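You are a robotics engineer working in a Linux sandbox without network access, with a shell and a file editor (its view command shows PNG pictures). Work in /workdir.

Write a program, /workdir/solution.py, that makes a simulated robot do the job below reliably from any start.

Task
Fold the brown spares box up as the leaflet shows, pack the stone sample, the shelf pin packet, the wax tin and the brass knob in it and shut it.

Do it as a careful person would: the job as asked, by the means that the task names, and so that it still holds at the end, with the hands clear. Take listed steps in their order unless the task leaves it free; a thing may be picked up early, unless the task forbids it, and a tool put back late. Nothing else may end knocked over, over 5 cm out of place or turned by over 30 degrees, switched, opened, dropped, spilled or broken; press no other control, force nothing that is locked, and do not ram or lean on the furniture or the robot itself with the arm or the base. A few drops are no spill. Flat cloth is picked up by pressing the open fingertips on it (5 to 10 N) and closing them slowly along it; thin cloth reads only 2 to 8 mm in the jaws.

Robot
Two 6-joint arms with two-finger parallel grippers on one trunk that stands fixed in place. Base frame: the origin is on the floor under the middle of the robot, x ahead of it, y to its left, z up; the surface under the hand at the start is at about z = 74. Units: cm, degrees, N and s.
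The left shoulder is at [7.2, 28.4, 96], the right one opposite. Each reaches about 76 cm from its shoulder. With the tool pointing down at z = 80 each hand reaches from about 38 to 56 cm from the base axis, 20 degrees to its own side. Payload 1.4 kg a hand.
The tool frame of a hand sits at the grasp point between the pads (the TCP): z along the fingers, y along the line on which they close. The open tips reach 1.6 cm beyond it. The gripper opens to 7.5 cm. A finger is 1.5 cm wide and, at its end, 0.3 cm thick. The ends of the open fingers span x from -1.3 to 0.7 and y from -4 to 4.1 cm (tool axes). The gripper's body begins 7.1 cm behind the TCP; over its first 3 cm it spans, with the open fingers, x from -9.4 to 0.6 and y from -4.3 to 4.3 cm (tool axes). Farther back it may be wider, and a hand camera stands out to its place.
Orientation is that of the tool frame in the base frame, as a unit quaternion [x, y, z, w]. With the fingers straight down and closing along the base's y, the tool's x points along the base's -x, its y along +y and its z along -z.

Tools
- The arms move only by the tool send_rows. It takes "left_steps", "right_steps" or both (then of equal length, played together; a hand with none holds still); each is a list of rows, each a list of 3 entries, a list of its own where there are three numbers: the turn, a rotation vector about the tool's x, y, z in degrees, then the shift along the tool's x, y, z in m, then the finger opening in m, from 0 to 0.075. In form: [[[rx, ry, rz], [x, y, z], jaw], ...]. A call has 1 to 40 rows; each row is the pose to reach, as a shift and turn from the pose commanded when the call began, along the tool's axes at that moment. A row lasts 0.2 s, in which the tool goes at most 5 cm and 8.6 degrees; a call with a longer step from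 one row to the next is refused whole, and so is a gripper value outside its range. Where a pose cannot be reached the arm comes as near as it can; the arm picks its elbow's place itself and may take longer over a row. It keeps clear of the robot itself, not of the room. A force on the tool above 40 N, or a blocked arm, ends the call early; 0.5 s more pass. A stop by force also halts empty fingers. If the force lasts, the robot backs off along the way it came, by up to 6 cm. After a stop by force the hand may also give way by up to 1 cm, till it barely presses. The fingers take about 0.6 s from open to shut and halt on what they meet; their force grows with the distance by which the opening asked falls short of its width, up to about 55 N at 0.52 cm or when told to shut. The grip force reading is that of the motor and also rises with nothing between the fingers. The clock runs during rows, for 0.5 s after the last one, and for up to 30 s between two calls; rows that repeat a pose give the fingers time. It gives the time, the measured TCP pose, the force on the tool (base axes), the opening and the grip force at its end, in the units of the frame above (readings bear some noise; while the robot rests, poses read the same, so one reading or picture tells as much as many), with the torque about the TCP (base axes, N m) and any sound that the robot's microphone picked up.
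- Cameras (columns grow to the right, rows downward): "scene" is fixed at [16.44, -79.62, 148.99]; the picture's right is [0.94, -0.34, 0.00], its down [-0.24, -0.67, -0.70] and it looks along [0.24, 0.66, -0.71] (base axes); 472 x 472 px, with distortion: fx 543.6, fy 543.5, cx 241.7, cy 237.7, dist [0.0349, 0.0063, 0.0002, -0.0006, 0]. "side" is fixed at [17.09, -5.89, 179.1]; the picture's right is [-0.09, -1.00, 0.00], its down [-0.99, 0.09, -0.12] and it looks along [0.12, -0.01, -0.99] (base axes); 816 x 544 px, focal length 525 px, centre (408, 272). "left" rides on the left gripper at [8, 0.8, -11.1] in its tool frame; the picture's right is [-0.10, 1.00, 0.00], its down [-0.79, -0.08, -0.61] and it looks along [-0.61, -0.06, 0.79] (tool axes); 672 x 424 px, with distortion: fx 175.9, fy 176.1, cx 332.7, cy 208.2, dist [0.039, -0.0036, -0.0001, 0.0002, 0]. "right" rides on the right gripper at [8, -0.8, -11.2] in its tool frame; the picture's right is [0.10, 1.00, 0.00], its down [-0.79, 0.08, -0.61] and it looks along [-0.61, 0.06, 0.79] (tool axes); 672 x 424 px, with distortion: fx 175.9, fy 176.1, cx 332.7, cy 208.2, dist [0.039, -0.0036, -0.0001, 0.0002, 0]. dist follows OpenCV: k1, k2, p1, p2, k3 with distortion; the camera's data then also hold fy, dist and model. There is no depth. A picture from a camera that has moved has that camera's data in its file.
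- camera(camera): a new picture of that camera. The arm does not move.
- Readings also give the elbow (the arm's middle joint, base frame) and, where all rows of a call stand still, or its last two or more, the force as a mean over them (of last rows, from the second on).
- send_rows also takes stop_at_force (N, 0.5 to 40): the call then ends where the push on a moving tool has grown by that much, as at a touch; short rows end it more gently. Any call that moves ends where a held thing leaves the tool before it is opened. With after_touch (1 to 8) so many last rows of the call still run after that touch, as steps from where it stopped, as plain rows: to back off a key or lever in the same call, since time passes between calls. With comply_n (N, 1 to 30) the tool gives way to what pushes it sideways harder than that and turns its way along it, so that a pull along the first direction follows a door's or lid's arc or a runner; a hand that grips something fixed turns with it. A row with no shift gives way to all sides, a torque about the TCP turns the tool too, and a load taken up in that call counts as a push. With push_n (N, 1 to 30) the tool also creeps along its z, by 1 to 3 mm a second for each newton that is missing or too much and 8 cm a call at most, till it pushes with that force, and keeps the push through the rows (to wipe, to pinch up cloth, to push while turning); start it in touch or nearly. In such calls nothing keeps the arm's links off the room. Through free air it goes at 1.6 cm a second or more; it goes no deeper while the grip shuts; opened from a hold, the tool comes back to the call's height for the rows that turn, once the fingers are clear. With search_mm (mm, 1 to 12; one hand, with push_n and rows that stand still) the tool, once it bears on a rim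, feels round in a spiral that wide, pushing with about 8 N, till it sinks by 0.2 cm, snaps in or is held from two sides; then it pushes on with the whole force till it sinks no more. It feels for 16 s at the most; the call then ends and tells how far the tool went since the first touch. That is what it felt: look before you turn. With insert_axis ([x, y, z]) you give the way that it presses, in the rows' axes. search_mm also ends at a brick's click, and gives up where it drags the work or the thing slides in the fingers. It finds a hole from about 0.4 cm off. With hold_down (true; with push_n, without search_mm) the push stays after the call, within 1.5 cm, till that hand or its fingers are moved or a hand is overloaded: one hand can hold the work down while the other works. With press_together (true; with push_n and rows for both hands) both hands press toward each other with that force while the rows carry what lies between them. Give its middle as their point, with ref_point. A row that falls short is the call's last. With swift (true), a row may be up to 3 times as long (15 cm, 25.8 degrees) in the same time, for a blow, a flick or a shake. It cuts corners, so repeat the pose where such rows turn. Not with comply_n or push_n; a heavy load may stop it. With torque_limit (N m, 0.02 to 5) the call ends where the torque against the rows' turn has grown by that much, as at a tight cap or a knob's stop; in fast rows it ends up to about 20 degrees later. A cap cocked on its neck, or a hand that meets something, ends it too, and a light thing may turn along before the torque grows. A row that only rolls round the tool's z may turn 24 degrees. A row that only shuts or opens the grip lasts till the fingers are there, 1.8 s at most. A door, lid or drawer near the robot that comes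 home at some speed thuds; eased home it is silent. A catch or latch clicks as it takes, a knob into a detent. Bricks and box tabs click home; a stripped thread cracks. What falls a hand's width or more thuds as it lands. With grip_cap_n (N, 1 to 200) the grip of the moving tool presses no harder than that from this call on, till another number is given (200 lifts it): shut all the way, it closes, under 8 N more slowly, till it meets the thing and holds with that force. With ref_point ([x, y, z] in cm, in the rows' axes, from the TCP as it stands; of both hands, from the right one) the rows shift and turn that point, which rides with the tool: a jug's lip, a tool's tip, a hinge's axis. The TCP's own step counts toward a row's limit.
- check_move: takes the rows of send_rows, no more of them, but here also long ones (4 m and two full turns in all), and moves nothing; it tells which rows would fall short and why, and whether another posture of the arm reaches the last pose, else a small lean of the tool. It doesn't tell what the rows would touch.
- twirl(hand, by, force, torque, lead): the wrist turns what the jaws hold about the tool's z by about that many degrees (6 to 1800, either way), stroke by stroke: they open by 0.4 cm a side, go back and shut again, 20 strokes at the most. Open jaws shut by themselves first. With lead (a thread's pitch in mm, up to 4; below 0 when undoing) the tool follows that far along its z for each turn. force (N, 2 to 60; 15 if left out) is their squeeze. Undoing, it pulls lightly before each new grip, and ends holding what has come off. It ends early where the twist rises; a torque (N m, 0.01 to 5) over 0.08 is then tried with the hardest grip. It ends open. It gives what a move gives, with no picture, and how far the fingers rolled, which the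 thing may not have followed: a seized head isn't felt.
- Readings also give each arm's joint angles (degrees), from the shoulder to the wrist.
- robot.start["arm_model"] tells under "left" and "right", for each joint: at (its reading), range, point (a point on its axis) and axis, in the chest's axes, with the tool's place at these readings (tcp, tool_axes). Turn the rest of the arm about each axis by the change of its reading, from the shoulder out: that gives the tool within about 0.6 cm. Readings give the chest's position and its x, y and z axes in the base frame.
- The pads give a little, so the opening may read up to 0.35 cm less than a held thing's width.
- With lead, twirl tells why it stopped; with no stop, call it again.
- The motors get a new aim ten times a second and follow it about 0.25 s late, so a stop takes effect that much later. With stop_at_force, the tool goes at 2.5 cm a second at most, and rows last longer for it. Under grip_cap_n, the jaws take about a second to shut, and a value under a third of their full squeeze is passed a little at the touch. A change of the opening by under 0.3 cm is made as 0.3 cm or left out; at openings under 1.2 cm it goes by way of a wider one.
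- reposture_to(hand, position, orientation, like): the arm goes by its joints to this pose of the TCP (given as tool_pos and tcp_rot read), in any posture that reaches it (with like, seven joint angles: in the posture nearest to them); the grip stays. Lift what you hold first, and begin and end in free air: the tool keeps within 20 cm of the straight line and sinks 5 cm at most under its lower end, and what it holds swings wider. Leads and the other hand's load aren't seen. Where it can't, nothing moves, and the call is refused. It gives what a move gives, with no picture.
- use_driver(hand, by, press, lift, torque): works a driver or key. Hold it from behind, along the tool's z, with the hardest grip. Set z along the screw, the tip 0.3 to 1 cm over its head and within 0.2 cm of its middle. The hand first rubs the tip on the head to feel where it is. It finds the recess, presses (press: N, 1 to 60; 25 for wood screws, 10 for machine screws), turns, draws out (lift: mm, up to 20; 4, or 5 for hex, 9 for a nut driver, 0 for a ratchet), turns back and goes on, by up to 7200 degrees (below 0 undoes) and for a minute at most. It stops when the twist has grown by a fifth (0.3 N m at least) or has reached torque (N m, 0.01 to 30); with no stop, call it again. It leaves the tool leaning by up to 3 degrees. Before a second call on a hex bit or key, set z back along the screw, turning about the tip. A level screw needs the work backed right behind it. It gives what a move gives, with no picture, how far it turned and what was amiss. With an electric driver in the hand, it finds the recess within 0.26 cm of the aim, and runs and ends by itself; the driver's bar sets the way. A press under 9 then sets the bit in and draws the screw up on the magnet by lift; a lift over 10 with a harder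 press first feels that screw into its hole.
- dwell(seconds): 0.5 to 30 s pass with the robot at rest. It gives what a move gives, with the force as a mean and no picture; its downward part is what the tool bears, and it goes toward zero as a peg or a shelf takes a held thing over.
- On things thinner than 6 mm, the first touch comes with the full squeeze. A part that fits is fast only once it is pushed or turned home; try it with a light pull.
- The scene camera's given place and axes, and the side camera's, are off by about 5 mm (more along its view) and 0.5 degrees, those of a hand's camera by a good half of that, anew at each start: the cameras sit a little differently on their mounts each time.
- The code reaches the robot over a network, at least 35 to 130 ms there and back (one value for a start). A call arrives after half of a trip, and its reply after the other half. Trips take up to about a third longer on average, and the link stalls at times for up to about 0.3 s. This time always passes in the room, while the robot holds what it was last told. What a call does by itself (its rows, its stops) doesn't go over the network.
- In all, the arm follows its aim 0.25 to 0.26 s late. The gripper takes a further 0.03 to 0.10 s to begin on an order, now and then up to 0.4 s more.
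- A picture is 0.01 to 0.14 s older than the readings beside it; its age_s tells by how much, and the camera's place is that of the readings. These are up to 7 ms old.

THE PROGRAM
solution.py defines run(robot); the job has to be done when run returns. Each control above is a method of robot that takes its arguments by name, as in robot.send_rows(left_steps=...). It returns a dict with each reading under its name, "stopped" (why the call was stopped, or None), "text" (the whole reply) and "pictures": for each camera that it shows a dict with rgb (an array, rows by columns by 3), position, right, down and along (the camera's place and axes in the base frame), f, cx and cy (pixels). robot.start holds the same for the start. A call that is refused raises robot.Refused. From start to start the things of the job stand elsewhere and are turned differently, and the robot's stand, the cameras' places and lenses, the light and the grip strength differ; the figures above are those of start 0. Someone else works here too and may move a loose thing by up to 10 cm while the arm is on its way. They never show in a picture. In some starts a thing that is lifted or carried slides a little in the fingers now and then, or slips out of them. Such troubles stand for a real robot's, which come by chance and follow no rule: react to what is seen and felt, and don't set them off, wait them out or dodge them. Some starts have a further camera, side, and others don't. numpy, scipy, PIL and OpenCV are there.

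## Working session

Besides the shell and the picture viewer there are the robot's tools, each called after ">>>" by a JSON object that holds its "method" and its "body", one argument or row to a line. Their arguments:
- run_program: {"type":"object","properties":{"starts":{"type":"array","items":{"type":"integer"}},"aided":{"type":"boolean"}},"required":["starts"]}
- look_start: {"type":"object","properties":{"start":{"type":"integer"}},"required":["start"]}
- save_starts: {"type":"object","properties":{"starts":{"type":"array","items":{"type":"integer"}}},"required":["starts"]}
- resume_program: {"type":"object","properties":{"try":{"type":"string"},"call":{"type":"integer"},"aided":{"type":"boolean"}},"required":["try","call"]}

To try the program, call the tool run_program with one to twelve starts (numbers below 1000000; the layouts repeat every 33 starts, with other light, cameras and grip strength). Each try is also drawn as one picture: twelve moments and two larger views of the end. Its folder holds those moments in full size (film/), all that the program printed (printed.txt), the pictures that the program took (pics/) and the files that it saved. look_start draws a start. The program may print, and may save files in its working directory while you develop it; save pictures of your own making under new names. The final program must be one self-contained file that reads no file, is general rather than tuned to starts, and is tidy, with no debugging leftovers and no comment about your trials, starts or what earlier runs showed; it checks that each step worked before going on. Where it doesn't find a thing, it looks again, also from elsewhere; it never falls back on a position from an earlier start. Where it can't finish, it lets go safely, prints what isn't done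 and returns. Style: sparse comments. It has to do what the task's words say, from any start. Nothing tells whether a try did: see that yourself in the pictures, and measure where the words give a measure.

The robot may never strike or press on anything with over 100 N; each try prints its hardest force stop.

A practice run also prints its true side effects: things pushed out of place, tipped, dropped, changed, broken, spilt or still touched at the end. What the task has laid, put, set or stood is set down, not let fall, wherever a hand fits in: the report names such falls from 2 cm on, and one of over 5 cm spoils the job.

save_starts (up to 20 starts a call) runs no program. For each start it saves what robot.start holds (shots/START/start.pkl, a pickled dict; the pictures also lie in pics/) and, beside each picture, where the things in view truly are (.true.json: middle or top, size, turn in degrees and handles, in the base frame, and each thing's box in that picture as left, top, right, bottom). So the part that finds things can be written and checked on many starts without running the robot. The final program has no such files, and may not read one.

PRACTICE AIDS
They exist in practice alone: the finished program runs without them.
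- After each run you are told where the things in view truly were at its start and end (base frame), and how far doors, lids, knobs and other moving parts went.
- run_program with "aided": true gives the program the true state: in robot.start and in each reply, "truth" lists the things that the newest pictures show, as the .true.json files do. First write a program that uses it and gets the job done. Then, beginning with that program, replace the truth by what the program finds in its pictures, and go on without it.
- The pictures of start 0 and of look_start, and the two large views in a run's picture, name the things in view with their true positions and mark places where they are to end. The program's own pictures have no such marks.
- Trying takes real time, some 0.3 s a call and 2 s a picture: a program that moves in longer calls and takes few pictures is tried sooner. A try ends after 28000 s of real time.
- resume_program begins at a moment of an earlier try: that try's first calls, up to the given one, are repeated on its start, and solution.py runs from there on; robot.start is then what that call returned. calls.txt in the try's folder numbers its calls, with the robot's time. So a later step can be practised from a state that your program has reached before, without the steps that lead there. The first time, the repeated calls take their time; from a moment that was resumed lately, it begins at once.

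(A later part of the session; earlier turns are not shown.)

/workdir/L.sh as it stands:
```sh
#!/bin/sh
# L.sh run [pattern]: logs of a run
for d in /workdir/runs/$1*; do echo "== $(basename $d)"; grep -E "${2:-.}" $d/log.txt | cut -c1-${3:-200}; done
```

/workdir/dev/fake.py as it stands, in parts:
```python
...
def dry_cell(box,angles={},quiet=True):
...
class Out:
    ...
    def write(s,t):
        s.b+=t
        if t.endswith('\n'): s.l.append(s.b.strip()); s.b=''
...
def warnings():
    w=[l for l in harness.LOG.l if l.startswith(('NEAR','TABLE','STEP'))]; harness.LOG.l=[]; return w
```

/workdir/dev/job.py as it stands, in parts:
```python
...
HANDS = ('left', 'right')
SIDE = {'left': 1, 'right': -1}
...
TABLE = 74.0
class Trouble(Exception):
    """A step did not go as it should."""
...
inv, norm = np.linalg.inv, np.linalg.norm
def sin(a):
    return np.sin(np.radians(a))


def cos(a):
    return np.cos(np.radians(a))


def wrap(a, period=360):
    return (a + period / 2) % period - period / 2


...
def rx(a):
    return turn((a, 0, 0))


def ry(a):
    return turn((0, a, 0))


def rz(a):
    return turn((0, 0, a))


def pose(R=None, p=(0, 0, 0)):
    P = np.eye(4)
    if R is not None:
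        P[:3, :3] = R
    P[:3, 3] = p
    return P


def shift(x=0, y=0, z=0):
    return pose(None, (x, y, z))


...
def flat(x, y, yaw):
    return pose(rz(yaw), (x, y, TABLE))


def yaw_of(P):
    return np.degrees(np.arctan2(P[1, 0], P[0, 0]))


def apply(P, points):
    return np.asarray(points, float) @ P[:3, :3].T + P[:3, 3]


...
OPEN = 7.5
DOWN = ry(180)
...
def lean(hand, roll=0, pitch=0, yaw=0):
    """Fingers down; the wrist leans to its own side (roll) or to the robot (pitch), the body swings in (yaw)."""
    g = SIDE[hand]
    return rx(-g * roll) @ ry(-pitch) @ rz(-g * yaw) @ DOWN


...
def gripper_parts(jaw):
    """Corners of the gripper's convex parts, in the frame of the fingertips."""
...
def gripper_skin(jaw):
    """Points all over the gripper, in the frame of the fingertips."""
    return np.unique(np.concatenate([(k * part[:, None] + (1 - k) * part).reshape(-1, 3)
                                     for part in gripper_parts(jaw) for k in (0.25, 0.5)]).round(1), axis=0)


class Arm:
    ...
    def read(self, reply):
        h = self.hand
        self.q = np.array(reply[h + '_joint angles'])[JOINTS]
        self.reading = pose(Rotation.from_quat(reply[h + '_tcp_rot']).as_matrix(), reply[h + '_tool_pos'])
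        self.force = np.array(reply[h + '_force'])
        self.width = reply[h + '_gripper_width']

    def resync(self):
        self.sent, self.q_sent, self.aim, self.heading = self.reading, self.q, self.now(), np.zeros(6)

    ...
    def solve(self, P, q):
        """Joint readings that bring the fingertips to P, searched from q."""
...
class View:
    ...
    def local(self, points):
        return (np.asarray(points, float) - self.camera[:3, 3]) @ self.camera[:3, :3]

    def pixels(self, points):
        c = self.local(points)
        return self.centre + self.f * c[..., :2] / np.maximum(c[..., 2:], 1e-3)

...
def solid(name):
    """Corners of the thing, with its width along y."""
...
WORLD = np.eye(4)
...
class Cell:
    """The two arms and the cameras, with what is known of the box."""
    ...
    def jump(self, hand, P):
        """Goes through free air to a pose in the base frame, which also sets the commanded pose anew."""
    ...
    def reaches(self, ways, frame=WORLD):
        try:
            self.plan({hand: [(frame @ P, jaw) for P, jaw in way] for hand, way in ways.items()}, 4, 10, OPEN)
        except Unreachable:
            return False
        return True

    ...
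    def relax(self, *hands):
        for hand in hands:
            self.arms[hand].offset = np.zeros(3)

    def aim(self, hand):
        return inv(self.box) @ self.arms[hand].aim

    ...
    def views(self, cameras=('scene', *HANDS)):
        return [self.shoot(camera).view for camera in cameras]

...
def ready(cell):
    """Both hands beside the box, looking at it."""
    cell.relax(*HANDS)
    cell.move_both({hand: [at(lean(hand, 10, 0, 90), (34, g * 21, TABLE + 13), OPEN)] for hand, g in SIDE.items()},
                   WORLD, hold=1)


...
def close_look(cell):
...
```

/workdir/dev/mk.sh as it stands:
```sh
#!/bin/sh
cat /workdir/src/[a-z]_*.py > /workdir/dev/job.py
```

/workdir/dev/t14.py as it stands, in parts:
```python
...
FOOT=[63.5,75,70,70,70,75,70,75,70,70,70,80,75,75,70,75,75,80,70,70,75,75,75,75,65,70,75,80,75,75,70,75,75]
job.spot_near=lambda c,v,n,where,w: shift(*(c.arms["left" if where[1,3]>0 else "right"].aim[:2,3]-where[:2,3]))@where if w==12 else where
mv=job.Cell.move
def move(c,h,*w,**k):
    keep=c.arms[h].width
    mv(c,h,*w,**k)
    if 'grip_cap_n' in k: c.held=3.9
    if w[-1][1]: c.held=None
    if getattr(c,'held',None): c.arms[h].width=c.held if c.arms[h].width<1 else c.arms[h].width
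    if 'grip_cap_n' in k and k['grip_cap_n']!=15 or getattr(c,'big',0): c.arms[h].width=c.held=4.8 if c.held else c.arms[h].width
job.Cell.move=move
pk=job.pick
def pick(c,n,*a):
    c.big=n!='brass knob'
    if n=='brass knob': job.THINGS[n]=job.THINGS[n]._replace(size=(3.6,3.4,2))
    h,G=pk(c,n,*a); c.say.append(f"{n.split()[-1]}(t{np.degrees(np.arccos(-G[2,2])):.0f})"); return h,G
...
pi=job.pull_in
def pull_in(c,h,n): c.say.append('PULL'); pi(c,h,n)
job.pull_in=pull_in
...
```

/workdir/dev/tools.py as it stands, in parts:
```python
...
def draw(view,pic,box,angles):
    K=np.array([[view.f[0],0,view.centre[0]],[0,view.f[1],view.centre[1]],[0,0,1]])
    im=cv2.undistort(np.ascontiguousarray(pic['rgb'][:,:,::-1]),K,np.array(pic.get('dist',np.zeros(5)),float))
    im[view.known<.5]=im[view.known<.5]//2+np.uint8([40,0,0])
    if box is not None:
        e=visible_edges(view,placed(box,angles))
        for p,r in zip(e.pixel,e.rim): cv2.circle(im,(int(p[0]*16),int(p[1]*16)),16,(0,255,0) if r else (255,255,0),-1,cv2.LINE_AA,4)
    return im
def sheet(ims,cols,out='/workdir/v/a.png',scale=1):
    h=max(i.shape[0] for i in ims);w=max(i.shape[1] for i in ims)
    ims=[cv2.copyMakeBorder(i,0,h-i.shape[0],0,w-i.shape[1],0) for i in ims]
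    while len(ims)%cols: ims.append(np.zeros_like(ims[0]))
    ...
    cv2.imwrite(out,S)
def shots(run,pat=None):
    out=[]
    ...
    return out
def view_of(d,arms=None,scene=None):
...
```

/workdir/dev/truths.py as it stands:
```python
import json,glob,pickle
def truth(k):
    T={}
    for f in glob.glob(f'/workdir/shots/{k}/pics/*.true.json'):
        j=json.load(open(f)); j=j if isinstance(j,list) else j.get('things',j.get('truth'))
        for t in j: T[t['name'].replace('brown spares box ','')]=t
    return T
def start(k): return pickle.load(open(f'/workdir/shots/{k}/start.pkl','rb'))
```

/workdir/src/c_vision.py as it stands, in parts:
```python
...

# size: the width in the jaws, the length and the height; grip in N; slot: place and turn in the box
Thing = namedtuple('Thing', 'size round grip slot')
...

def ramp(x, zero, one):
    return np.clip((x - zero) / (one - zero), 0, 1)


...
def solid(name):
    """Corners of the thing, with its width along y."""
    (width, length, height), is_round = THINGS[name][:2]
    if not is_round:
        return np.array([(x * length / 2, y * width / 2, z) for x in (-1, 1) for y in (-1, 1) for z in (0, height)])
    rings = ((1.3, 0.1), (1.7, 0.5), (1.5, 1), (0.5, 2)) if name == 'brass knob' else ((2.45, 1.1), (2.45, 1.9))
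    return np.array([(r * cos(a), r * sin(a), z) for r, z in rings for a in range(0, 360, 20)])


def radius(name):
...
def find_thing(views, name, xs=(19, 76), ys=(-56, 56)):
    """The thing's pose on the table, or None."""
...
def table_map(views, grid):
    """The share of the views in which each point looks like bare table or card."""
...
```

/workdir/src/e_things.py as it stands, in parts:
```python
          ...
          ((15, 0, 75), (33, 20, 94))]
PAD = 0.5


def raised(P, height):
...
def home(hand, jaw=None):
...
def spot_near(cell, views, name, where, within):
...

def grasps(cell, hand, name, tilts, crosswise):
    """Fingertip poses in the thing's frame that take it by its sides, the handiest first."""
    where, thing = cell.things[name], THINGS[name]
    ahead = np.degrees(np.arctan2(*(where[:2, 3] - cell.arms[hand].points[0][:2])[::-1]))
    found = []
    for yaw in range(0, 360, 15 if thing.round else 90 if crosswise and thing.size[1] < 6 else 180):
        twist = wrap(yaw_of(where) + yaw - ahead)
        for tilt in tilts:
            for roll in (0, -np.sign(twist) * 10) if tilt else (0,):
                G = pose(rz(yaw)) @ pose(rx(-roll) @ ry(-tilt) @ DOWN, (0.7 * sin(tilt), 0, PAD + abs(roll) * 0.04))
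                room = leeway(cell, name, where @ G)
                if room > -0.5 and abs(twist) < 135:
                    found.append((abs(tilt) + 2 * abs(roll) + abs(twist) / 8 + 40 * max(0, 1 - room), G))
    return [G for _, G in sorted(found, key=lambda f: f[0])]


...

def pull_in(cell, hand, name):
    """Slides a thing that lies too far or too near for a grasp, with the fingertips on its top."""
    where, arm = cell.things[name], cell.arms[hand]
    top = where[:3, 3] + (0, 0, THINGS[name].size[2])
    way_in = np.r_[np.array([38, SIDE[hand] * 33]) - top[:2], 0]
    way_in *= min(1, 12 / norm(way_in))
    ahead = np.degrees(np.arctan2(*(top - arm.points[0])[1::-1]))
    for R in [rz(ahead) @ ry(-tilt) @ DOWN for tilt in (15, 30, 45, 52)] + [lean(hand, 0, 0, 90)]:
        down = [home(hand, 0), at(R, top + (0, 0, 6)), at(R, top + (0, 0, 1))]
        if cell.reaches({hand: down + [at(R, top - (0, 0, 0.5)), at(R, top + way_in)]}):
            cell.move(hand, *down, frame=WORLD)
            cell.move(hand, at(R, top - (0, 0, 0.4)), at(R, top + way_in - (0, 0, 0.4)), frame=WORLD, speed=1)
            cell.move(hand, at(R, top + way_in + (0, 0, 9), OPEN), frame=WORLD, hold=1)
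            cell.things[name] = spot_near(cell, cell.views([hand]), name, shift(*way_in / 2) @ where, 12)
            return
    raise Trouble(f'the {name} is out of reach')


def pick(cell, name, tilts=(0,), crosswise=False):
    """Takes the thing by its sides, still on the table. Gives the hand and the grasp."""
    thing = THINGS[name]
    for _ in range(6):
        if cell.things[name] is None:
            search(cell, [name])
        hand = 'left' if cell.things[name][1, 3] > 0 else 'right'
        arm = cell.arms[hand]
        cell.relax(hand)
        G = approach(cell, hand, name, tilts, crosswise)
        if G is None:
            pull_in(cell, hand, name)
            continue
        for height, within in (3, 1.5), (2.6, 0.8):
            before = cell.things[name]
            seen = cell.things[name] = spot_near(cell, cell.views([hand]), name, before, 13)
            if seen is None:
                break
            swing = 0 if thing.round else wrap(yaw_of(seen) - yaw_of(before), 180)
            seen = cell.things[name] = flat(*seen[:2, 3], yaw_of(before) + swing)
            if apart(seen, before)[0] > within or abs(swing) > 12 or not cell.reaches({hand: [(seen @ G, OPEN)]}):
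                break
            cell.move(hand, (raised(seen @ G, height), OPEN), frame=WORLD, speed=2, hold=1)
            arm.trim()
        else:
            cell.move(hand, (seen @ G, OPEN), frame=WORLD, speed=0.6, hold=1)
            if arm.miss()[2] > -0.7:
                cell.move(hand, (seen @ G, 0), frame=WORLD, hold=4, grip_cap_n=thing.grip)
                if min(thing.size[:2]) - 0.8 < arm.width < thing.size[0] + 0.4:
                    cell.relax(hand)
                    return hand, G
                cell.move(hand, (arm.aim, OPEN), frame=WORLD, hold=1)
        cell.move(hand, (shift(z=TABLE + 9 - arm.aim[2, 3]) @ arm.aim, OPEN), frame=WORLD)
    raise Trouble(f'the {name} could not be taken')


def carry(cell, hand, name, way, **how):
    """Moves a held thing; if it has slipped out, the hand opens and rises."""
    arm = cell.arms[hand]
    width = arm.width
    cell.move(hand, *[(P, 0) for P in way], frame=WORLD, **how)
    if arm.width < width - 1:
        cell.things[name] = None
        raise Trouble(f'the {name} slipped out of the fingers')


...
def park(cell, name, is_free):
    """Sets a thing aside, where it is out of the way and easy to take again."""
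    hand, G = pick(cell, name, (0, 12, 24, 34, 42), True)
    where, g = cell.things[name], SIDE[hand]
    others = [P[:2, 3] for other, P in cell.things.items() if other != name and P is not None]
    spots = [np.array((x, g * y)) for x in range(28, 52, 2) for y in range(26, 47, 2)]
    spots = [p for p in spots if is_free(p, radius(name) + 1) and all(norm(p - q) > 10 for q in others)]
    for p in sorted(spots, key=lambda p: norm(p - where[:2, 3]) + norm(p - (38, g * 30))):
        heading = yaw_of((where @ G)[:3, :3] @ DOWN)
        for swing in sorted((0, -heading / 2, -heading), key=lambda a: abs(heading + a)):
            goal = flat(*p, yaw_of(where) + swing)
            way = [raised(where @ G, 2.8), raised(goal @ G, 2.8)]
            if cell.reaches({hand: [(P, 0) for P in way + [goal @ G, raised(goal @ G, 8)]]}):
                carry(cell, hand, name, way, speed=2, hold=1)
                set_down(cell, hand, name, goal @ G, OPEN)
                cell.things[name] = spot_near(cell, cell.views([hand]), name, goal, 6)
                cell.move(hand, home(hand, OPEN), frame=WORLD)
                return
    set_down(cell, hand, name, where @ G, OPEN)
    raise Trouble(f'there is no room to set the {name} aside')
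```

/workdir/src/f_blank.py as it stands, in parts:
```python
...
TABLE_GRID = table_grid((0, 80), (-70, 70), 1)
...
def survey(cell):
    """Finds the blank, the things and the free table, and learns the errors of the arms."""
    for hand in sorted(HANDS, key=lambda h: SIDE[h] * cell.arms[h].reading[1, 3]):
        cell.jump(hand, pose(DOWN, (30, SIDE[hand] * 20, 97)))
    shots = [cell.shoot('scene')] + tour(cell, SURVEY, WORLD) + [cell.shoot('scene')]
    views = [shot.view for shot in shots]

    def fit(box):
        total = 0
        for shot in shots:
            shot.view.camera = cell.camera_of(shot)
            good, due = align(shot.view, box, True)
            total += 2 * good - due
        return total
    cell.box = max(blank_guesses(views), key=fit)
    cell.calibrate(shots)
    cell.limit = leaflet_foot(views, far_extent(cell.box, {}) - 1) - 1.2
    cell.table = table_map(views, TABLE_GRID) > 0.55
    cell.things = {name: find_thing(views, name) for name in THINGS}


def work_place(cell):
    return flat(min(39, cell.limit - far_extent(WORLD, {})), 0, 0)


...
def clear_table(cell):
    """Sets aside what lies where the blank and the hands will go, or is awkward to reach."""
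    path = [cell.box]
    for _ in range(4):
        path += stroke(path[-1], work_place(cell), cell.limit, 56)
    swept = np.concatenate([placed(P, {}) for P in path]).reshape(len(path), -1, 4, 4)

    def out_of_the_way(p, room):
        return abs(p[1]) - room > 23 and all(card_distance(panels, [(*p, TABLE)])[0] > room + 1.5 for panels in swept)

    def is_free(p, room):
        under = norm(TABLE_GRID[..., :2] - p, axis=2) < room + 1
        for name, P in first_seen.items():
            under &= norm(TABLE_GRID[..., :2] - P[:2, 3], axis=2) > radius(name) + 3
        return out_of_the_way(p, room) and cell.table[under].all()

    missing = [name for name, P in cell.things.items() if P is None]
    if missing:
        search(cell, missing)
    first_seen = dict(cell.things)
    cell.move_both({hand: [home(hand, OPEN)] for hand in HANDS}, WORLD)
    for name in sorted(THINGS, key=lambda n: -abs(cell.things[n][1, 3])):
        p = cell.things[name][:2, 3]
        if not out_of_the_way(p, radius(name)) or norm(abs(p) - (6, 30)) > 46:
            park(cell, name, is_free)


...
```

```bash
cd /workdir
./L.sh 042 . 150 | grep -v "survey\|close_look:.*w7.5\|ready"
```

```text
== 042_start27
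   THING sample 54.6,29.7,154 err -0.5,-0.8 -2
   THING packet 68.5,30.5,-8 err -0.6,-1.0 0
   THING tin 53.4,-16.6,7 err -1.2,-1.0 0
   THING knob 38.5,-15.6,-4 err -1.2,-0.9 0
17 clear_table:1129 L -7.2,17.1,15.0 e0.2,-0.0,-0.0 w7.5 F[-3  1  0] R -14.2,-32.4,15.0 e0.3,-0.0,-0.0 w7.5 F[-3  0  0] | 44.7,9.8,9 
18 pull_in:983 L 27.2,17.8,2.8 e-0.3,0.1,-0.0 w0.0 F[0 0 2] | 44.7,9.8,9 
19 pull_in:984 L 16.1,20.3,1.7 e0.3,-0.0,0.3 w0.0 F[4 0 0] | 44.7,9.8,9 
20 pull_in:985 L 15.8,20.3,10.8 e-0.1,-0.0,-0.0 w7.5 F[ 1  0 -2] | 44.5,9.5,9 
   THING packet 70.0,30.6,173 err 0.5,-0.9 1
22 pull_in:983 L 28.8,17.6,2.7 e-0.2,0.0,-0.1 w0.0 F[-1  0  3] | 44.5,9.5,9 
23 pull_in:984 L 17.1,20.1,1.1 e-0.2,0.0,-0.3 w0.0 F[ 3  0 -3] | 44.5,9.5,9 
24 pull_in:985 L 17.3,20.0,10.8 e0.0,-0.1,0.0 w7.5 F[ 1  0 -2] | 44.5,9.5,9 
   THING packet 70.5,30.6,173 err 0.6,-0.9 1
26 pull_in:983 L 29.2,17.5,2.7 e-0.3,0.0,-0.1 w0.0 F[1 0 1] | 44.5,9.5,9 
27 pull_in:984 L 17.6,20.1,1.1 e-0.2,0.0,-0.3 w0.0 F[ 3  0 -3] | 44.5,9.5,9 
28 pull_in:985 L 17.8,20.0,10.8 e-0.0,0.0,-0.0 w7.5 F[-1 -1 -2] | 44.5,9.5,9 
   THING packet 70.8,30.8,176 err 0.6,-0.8 3
30 pull_in:983 L 29.4,17.8,2.8 e-0.4,0.2,-0.0 w0.0 F[-3  1  2] | 44.5,9.5,9 
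31 pull_in:984 L 17.9,20.1,1.2 e-0.2,0.0,-0.2 w0.0 F[ 4 -1 -3] | 44.5,9.5,9 
32 pull_in:985 L 18.2,20.1,10.8 e0.1,-0.1,0.0 w7.5 F[ 0  0 -3] | 44.5,9.5,9 
   THING packet 71.4,30.7,173 err 0.8,-0.9 0
34 pull_in:983 L 30.3,17.5,2.8 e-0.1,0.0,-0.0 w0.0 F[-7  1  2] | 44.5,9.5,9 
35 pull_in:984 L 18.4,20.0,1.1 e-0.3,0.1,-0.3 w0.0 F[ 4  0 -3] | 44.5,9.5,9 
36 pull_in:985 L 18.6,19.9,10.7 e-0.0,-0.1,-0.1 w7.5 F[ 0  0 -2] | 44.5,9.5,9 
   THING packet 71.9,30.6,167 err 0.5,-1.0 -6
38 pull_in:983 L 30.7,17.4,2.8 e-0.2,0.2,-0.0 w0.0 F[ 0 -1  2] | 44.5,9.5,9 
39 pull_in:984 L 18.9,19.8,1.1 e-0.2,0.0,-0.3 w0.0 F[ 3 -1 -2] | 44.5,9.5,9 
40 pull_in:985 L 19.1,19.7,10.8 e-0.1,-0.0,-0.0 w7.5 F[ 0 -1 -2] | 44.5,9.5,9 
   THING packet 72.3,30.7,174 err 0.6,-0.9 1
pick:1024 <- park:1050 <- clear_table:1133 Trouble('the shelf pin packet could not be taken')
STATE fail call 41 t 84 | 44.5,9.5,9 
END t 84 real 67 calls 44
```

```bash
cd /workdir/dev; ../L.sh 042 "SEEN"; cat > t20.py <<'E'
from fake import *
c=dry_cell(flat(39,0,0)); a=c.arms['left']
for t in (0,12,24,34,42,48,52,56,60,70):
    q=a.q; best=None
    for d in np.arange(30,80,.5):
        P=pose(ry(-t)@DOWN,(6+d,30,74.5))
        try: q=a.solve(P,q); best=d
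        except Unreachable:
            if best: break
    for d2 in np.arange(best,30,-.5):
        try: a.solve(pose(ry(-t)@DOWN,(6+d2,30,83.5)),q); break
        except Unreachable: pass
    print(t,best,d2,'lowest',apply(pose(ry(-t)@DOWN,(0,0,.5)),gripper_skin(7.5))[:,2].min().round(2),apply(pose(ry(-t)@DOWN,(0,0,.5)),gripper_parts(7.5)[-1])[:,2].min().round(2))
E
python t20.py
```

```text
== 042_start27
16 SEEN survey 43.8,9.1,8.1 err -1.0,-0.5,-0.9
0 49.0 47.0 lowest 0.5 12.9
12 54.5 52.5 lowest 0.35 10.84
24 60.0 58.5 lowest 0.22 8.33
34 64.0 63.0 lowest 0.11 5.97
42 67.5 66.5 lowest 0.03 3.96
48 69.5 69.0 lowest -0.02 2.41
52 71.0 70.5 lowest -0.05 1.24
56 72.0 72.0 lowest -0.08 0.04
60 73.0 73.0 lowest -1.16 -1.16
70 75.5 75.5 lowest -4.11 -4.11
```

```bash
cd /workdir && python - <<'E'
p='src/e_things.py'; s=open(p).read()
a=s.index('def pull_in'); b=s.index('def pick(')
s=s[:a]+'''def pull_in(cell, hand, name):
    """Draws a thing that lies too far or too near for a grasp along with the fingertips."""
    where = cell.things[name]
    way_in = np.array([38, SIDE[hand] * 33, TABLE]) - where[:3, 3]
    along, length = way_in / norm(way_in), min(norm(way_in), 11)
    rim = -(solid(name) @ where[:3, :3].T @ along).min()
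    leans = [(rz(bearing(cell, hand, where)) @ ry(-tilt) @ DOWN, tilt) for tilt in (20, 32, 42, 48)]
    for R, tilt in leans + [(lean(hand, 0, -25, 90), 25)]:
        behind = rim + 1.8 + 1.6 * sin(tilt) / cos(tilt)
        start, end = (pose(R, where[:3, 3] + d * along + (0, 0, 0.9)) for d in (-behind, length - behind + 1))
        down, pull = [home(hand, 2), (raised(start, 6), 2), (raised(start, 2), 2)], [(start, 2), (end, 2)]
        if cell.reaches({hand: down + pull}):
            cell.move(hand, *down, frame=WORLD)
            cell.move(hand, *pull, frame=WORLD, speed=1)
            cell.move(hand, (shift(*-along) @ end, 2), (raised(end, 9), OPEN), frame=WORLD, hold=1)
            cell.things[name] = spot_near(cell, cell.views([hand]), name, shift(*along * length / 2) @ where, 12)
            return
    raise Trouble(f'the {name} is out of reach')


'''+s[b:]
s=s.replace('''def grasps(cell''','''def bearing(cell, hand, where):
    x, y, _ = where[:3, 3] - cell.arms[hand].points[0]
    return np.degrees(np.arctan2(y, x))


def grasps(cell''').replace('''    ahead = np.degrees(np.arctan2(*(where[:2, 3] - cell.arms[hand].points[0][:2])[::-1]))
''','').replace("twist = wrap(yaw_of(where) + yaw - ahead)","twist = wrap(yaw_of(where) + yaw - bearing(cell, hand, where))")
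s=s.replace("(0.7 * sin(tilt), 0, PAD + abs(roll) * 0.04))","(0.6 * sin(tilt), 0, PAD + 0.4 * sin(tilt) + 0.05 * abs(roll)))").replace("(0, 12, 24, 34, 42), True","(0, 12, 24, 34, 43), True")
open(p,'w').write(s)
E
dev/mk.sh; cd dev; sed -i 's/shift(\*(c.arms\["left" if where\[1,3\]>0 else "right"\].aim\[:2,3\]-where\[:2,3\]))@where/shift(-5)@where/' t14.py;  python t14.py 5 11 25 27 2>&1 | cut -c1-170
```

```text
5 73 126 PULL sample(t0) knob(t0) tin(t34)
11 62 112 knob(t0) packet(t34) sample(t0)
25 59 109 knob(t0) packet(t0) sample(t34)
27 83 135 packet(t43) sample(t12) tin(t0) knob(t0)
```

>>> {"method": "run_program", "body": {
  "starts": [5],
  "aided": true
}}

```text
start 5: the program ran to its end; ended at 68 s after 46 calls; force stops 0; side effects: none; picture: runs/043_start5/film.png
truly, at the start (base frame, cm): brown spares box middle [37.8, 10.6, 74.1], turned -90.0 degrees; stone sample middle [64.6, 30.1, 74.9], turned -8.0 degrees; brown spares box inside top [37.9, 10.6, 74.2], turned -90.0 degrees; shelf pin packet middle [37.6, 34.4, 74.9], turned 95.0 degrees; wax tin middle [63.8, -10.4, 74.9], turned -78.0 degrees; brass knob middle [40.5, -21.9, 75.0], turned 108.0 degrees; brown spares box left front ear middle [28.2, 23.4, 74.1], turned to -0.0 degrees (shut 90.0, open 0.0); brown spares box left side middle [37.9, 23.3, 74.1], turned to 0.0 degrees (shut 90.0, open 0.0); brown spares box right front ear middle [28.0, -2.0, 74.1], turned to -0.0 degrees (shut 90.0, open 0.0); brown spares box right side middle [37.7, -2.1, 74.1], turned to 0.0 degrees (shut 90.0, open 0.0); brown spares box left back ear middle [47.4, 23.2, 74.1], turned to 0.0 degrees (shut 90.0, open 0.0); brown spares box right back ear middle [47.2,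 -2.1, 74.1], turned to 0.0 degrees (shut 90.0, open 0.0); brown spares box front wall middle [28.2, 10.7, 74.1], turned to -0.0 degrees (shut 90.0, open 0.0); brown spares box wall top middle [25.4, 10.7, 74.1], turned to -0.0 degrees (shut 90.0, open 0.0); brown spares box inner wall middle [22.6, 10.7, 74.1], turned to -0.0 degrees (shut 90.0, open 0.0); brown spares box back wall middle [47.3, 10.5, 74.1], turned to -0.0 degrees (shut 90.0, open 0.0)
truly, at the end (base frame, cm): brown spares box middle [37.8, 10.6, 74.1], turned -90.0 degrees; stone sample middle [48.9, 33.9, 74.9], turned -91.0 degrees; brown spares box inside top [37.9, 10.6, 74.2], turned -90.0 degrees; shelf pin packet middle [37.6, 34.4, 74.9], turned 95.0 degrees; wax tin middle [63.8, -10.4, 74.9], turned -78.0 degrees; brass knob middle [41.4, -21.7, 75.0], turned 114.0 degrees; brown spares box left side middle [37.9, 23.3, 74.1], turned to 0.0 degrees (shut 90.0, open 0.0); brown spares box left front ear middle [28.2, 23.4, 74.1], turned to -0.0 degrees (shut 90.0, open 0.0); brown spares box left back ear middle [47.4, 23.2, 74.1], turned to 0.0 degrees (shut 90.0, open 0.0); brown spares box front wall middle [28.2, 10.7, 74.1], turned to -0.0 degrees (shut 90.0, open 0.0); brown spares box wall top middle [25.4, 10.7, 74.1], turned to -0.0 degrees (shut 90.0, open 0.0); brown spares box inner wall middle [22.6, 10.7, 74.1], turned to -0.0 degrees (shut 90.0, open 0.0); brown spares box back wall middle [47.3, 10.5, 74.1], turned to -0.0 degrees (shut 90.0, open 0.0); brown spares box left lid wing middle [57.0, 22.2, 74.1], turned to 0.0 degrees (shut 90.0, open 0.0); brown spares box right side middle [37.7, -2.1, 74.1], turned to 0.0 degrees (shut 90.0, open 0.0); brown spares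 box right back ear middle [47.2, -2.1, 74.1], turned to 0.0 degrees (shut 90.0, open 0.0)
truly, parts that move: brown spares box left front ear turns from 90 (shut) to 0 (open) degrees: -0 at the start, -0 to -0 on the way, -0 at the end; brown spares box left side turns from 90 (shut) to 0 (open) degrees: 0 at the start, 0 to 0 on the way, 0 at the end; brown spares box right front ear turns from 90 (shut) to 0 (open) degrees: -0 at the start, -0 to -0 on the way, -0 at the end; brown spares box right side turns from 90 (shut) to 0 (open) degrees: 0 at the start, 0 to 0 on the way, 0 at the end; brown spares box left back ear turns from 90 (shut) to 0 (open) degrees: 0 at the start, 0 to 0 on the way, 0 at the end; brown spares box right back ear turns from 90 (shut) to 0 (open) degrees: 0 at the start, 0 to 0 on the way, 0 at the end; brown spares box front wall turns from 90 (shut) to 0 (open) degrees: -0 at the start, -0 to -0 on the way, -0 at the end; brown spares box wall top turns from 90 (shut) to 0 (open) degrees: -0 at the start, -0 to -0 on the way, -0 at the end
FAILED Trouble('the brass knob slipped out of the fingers')
```

```bash
cd /workdir && ./L.sh 043 . 150 | grep -v "survey:\|close_look:.*w7.5\|ready"
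```

```text
== 043_start5
   THING sample 64.0,30.0,83 err -0.6,-0.1 1
   THING packet 37.1,34.5,4 err -0.5,0.1 -1
   THING tin 63.1,-10.4,-9 err -0.7,0.0 0
   THING knob 40.1,-21.9,16 err -0.4,-0.0 0
16 SEEN survey 37.2,10.5,-0.3 err -0.6,-0.1,-0.3
STATE survey call 16 t 12 | 37.8,10.6,0 
17 clear_table:1135 L -3.2,14.4,15.0 e0.1,-0.0,0.0 w7.5 F[-3  0 -1] R -2.9,-35.5,15.0 e0.1,0.0,0.0 w7.5 F[-4  0  0] | 37.8,10.6,0 
18 pull_in:989 L 32.2,19.1,2.8 e-0.2,0.2,-0.1 w2.0 F[ 0 -1  2] | 37.8,10.6,0 
19 pull_in:990 L 20.4,20.3,0.8 e-0.1,-0.0,-0.1 w2.0 F[ 4  0 -3] | 37.8,10.6,0 
20 pull_in:991 L 20.5,20.3,9.8 e0.0,-0.0,-0.1 w7.5 F[ 0  0 -2] | 37.8,10.6,0 
   THING sample 53.0,31.4,90 err -0.5,0.3 0
22 approach:972 L 15.7,21.0,9.6 e-0.0,0.0,0.1 w7.5 F[-6 -2  0] | 37.8,10.6,0 
   THING sample 53.3,31.2,90 err -0.2,0.1 0
24 pick:1019 L 15.9,20.6,3.5 e-0.0,-0.1,-0.0 w7.5 F[-3 -1  0] | 37.8,10.6,0 
   THING sample 53.3,30.8,90 err -0.2,-0.3 0
26 pick:1019 L 16.1,20.4,3.2 e0.1,0.1,0.1 w7.5 F[0 0 2] | 37.8,10.6,0 
27 pick:1022 L 15.9,20.4,0.5 e-0.0,0.0,-0.0 w7.5 F[0 0 2] | 37.8,10.6,0 
28 pick:1024 L 16.0,20.3,0.4 e0.0,-0.1,-0.1 w5.0 F[3 0 2] | 37.8,10.6,0 
29 park:1067 L 10.7,23.3,3.0 e0.0,-0.2,-0.3 w5.0 F[ 4  2 -3] | 37.8,10.6,0 
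30 set_down:1047 L 10.8,23.7,0.7 e0.1,0.1,0.2 w5.0 F[0 0 1] | 37.8,10.6,0 
31 set_down:1049 L 10.8,23.6,0.7 e0.1,0.1,0.2 w7.5 F[-4 -1  0] | 37.8,10.6,0 
32 set_down:1051 L 10.6,23.3,8.5 e-0.1,-0.2,-0.0 w7.5 F[ 0  1 -2] | 37.8,10.6,0 
   THING sample 48.6,33.9,179 err -0.3,0.0 0
34 park:1070 L -3.5,14.4,14.9 e-0.2,-0.0,-0.1 w7.5 F[ 3 -1  1] | 37.8,10.6,0 
35 approach:972 R 3.2,-32.5,9.5 e0.2,-0.0,0.0 w7.5 F[-3 -1  0] | 37.8,10.6,0 
   THING knob 40.3,-21.8,-20 err -0.2,0.1 0
37 pick:1019 R 3.2,-32.4,3.5 e-0.1,-0.1,-0.0 w7.5 F[0 0 2] | 37.8,10.6,0 
   THING knob 40.4,-21.8,-7 err -0.1,0.1 0
39 pick:1019 R 3.6,-32.3,3.1 e0.3,0.0,0.0 w7.5 F[ 1 -1  1] | 37.8,10.6,0 
40 pick:1022 R 3.1,-32.4,0.4 e-0.3,-0.0,-0.1 w7.5 F[ 0 -1  2] | 37.8,10.6,0 
41 pick:1024 R 3.0,-32.3,0.3 e-0.3,0.0,-0.2 w3.3 F[-2 -1  1] | 37.8,10.6,0 
   >> stopped in row 6 (right hand): the held thing left the tool; the commanded pose is now the measured one
43 park:1067 R 1.0,-40.5,3.2 e0.0,0.0,-0.1 w0.0 F[ 4 -1 -2] | 37.8,10.6,0 
carry:1040 <- park:1067 <- clear_table:1139 Trouble('the brass knob slipped out of the fingers')
STATE fail call 43 t 68 | 37.8,10.6,0 
END t 68 real 55 calls 46
```

```bash
cd /workdir/dev; cat > t21.py <<'E'
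from tools import *
ims=[]
for d in shots('043',[36,38,44,45,46]):
    v=view_of(d); t=d['truth']['brass knob']; c=v.pixels(np.array(t['centre'])); r=4*v.f[0]/v.local(np.array(t['centre']))[2]
    im=draw(v,d['p'],None,0); M=np.float32([[130/r,0,130-c[0]*130/r],[0,130/r,130-c[1]*130/r]]); ims.append(cv2.warpAffine(im,M,(260,260),flags=cv2.INTER_CUBIC))
    print(d['cam'],(v.camera[:3,3]-t['centre']).round(),t)
sheet(ims,5)
E
python t21.py | cut -c1-250
```

```text
right [-8. -3. 21.] {'name': 'brass knob', 'centre': [40.5, -21.9, 75.0], 'size': [3.4, 3.4, 2.0], 'yaw': 108.0, 'tilt': 0, 'foot_top_z': [74.0, 76.0]}
right [-8. -3. 15.] {'name': 'brass knob', 'centre': [40.5, -21.9, 75.0], 'size': [3.4, 3.4, 2.0], 'yaw': 108.0, 'tilt': 0, 'foot_top_z': [74.0, 76.0]}
scene [-37.  87.  66.] {'name': 'brass knob', 'centre': [41.4, -21.7, 75.0], 'size': [3.4, 3.4, 2.0], 'yaw': 114.0, 'tilt': 0, 'foot_top_z': [74.0, 76.0]}
left [-15.  50.  27.] {'name': 'brass knob', 'centre': [41.4, -21.7, 75.0], 'size': [3.4, 3.4, 2.0], 'yaw': 114.0, 'tilt': 0, 'foot_top_z': [74.0, 76.0]}
right [-12.  -9.  15.] {'name': 'brass knob', 'centre': [41.4, -21.7, 75.0], 'size': [3.4, 3.4, 2.0], 'yaw': 114.0, 'tilt': 0, 'foot_top_z': [74.0, 76.0]}
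```

View /workdir/v/a.png

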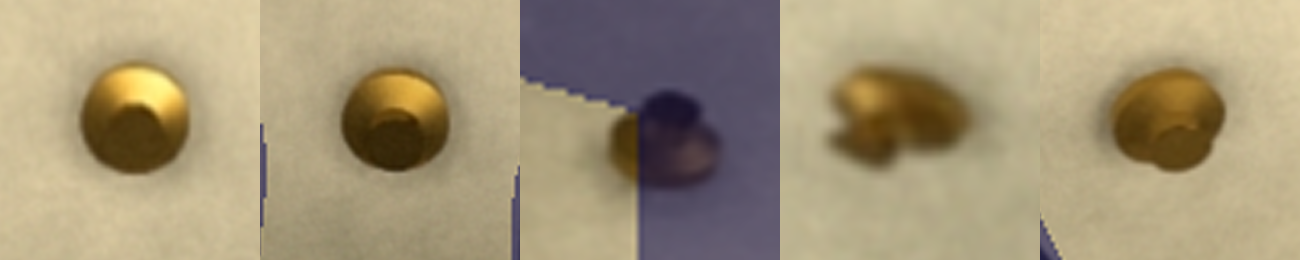

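```bash
cd /workdir && python - <<'E'
p='src/c_vision.py'; s=open(p).read()
a=s.index('# size: the width'); b=s.index('def ramp(')
s=s[:a]+'''# size: width (in the jaws), length, height; pinch: height of the fingertips, least and most opening, force in N;
# slot: place and turn of the hand in the box
Thing = namedtuple('Thing', 'size round pinch slot')
THINGS = {
    'stone sample': Thing((5, 7, 1.8), False, (0.5, 4.4, 5.4, 25), (2.3, 4.4, 90)),
    'shelf pin packet': Thing((5.4, 4, 1.8), False, (0.5, 3.4, 5.8, 8), (-2.9, 3.8, 0)),
    'wax tin': Thing((5, 5, 1.9), True, (0.5, 4.4, 5.4, 15), (2.3, -4.8, 90)),
    'brass knob': Thing((3.4, 3.4, 2), True, (1.15, 1.1, 2.3, 20), (-2.9, -3.8, 0)),
}


'''+s[b:]
s=s.replace("((1.3, 0.1), (1.7, 0.5), (1.5, 1), (0.5, 2))","((1.5, 0), (1.7, 0.4), (0.8, 2))")
open(p,'w').write(s)
p='src/e_things.py'; s=open(p).read()
s=s.replace("PAD = 0.5\n","").replace("""                G = pose(rz(yaw)) @ pose(rx(-roll) @ ry(-tilt) @ DOWN, (0.6 * sin(tilt), 0, PAD + 0.4 * sin(tilt) + 0.05 * abs(roll)))
""","""                height = thing.pinch[0] + 0.4 * sin(tilt) + 0.05 * abs(roll)
                G = pose(rz(yaw)) @ pose(rx(-roll) @ ry(-tilt) @ DOWN, (0.6 * sin(tilt), 0, height))
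""").replace("""    thing = THINGS[name]
    for _ in range(6):""","""    _, least, most, force = THINGS[name].pinch
    for _ in range(6):""").replace("swing = 0 if thing.round else","swing = 0 if THINGS[name].round else").replace("grip_cap_n=thing.grip","grip_cap_n=force").replace("if min(thing.size[:2]) - 0.8 < arm.width < thing.size[0] + 0.4:","if least < arm.width < most:")
s=s.replace("""    arm = cell.arms[hand]
    width = arm.width
    cell.move(hand, *[(P, 0) for P in way], frame=WORLD, **how)
    if arm.width < width - 1:""","""    cell.move(hand, *[(P, 0) for P in way], frame=WORLD, **how)
    if cell.arms[hand].width < THINGS[name].pinch[1] - 0.4:""").replace('"""Moves a held thing; if it has slipped out, the hand opens and rises."""','"""Moves a held thing, and checks that it is still in the fingers."""')
open(p,'w').write(s)
p='src/f_blank.py'; s=open(p).read()
s=s.replace("""    first_seen = dict(cell.things)
""","").replace("for name, P in first_seen.items():\n            under &= norm(TABLE_GRID[..., :2] - P[:2, 3], axis=2) > radius(name) + 3\n        ","")
s=s.replace("""        under = norm(TABLE_GRID[..., :2] - p, axis=2) < room + 1
        return out_of_the_way(p, room) and cell.table[under].all()
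""","""        return out_of_the_way(p, room) and cell.table[norm(TABLE_GRID[..., :2] - p, axis=2) < room + 1].all()
""")
s=s.replace("""    cell.table = table_map(views, TABLE_GRID) > 0.55
    cell.things = {name: find_thing(views, name) for name in THINGS}
""","""    cell.things = {name: find_thing(views, name) for name in THINGS}
    cell.table = table_map(views, TABLE_GRID) > 0.55
    for name, where in cell.things.items():
        if where is not None:
            cell.table |= norm(TABLE_GRID - where[:3, 3], axis=2) < radius(name) + 3
""")
open(p,'w').write(s)
E
cat > src/z_run.py <<'E'


# ---------------------------------------------------------------- the job

STEPS = [('survey', survey), ('clear', clear_table), ('lay', lay_out), ('close', close_look)]


def withdraw(cell):
    """Lets go of the box and brings both hands clear of it."""
    cell.relax(*HANDS)
    for hand, arm in cell.arms.items():
        arm.resync()
        cell.move(hand, (arm.aim, min(arm.width + 2.5, OPEN)), frame=WORLD, jaw_speed=0.7, hold=1, grip_cap_n=200)
    for hand in sorted(HANDS, key=lambda h: -cell.arms[h].aim[2, 3]):
        P, g = cell.arms[hand].aim, SIDE[hand]
        rest = pose(lean(hand, 10, 0, 45), (33, g * 27, TABLE + 18))
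        exits = [P @ shift(z=-d) for d in (8, 5, 2, 0)]
        ways = [[out, shift(0, g * aside, max(0, TABLE + top - out[2, 3])) @ out, rest]
                for top, aside in ((14, 3), (9, 6), (0, 0)) for out in exits]
        way = next((way for way in ways if cell.reaches({hand: [(Q, None) for Q in way]})), [])
        if way:
            cell.move(hand, *[(Q, None) for Q in way], frame=WORLD, speed=2)
        cell.jump(hand, rest)


def carry_out(cell, step):
    label, action, *arguments = step
    for tries_left in range(3, -1, -1):
        try:
            return action(cell, *arguments)
        except Trouble as trouble:
            print(f'{label}: {trouble}')
            if not tries_left:
                raise
            withdraw(cell)
E
dev/mk.sh; cd dev; python - <<'E'
s=open('t14.py').read()
a=s.index('mv=job.Cell.move'); b=s.index('    h,G=pk')
s=s[:a]+'''mv=job.Cell.move
def move(c,h,*w,**k):
    mv(c,h,*w,**k)
    if c.arms[h].width<.1 and getattr(c,'held',0): c.arms[h].width=c.held
job.Cell.move=move
pk=job.pick
def pick(c,n,*a):
    c.held=THINGS[n].pinch[2]-.4
'''+s[b:]
open('t14.py','w').write(s)
E
python t14.py 5 0 13 1; cat > t22.py <<'E'
from fake import *
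c=dry_cell(flat(39,0,0)); job.ready(c); job.withdraw(c); print(warnings())
E
python t22.py
```

```text
5 73 125 PULL sample(t0) knob(t0) tin(t34)
0 43 146 packet(t0) sample(t0)
13 40 125 knob(t0) tin(t0)
1 80 133 knob(t0) packet(t24) tin(t0) sample(t0)
[]
```

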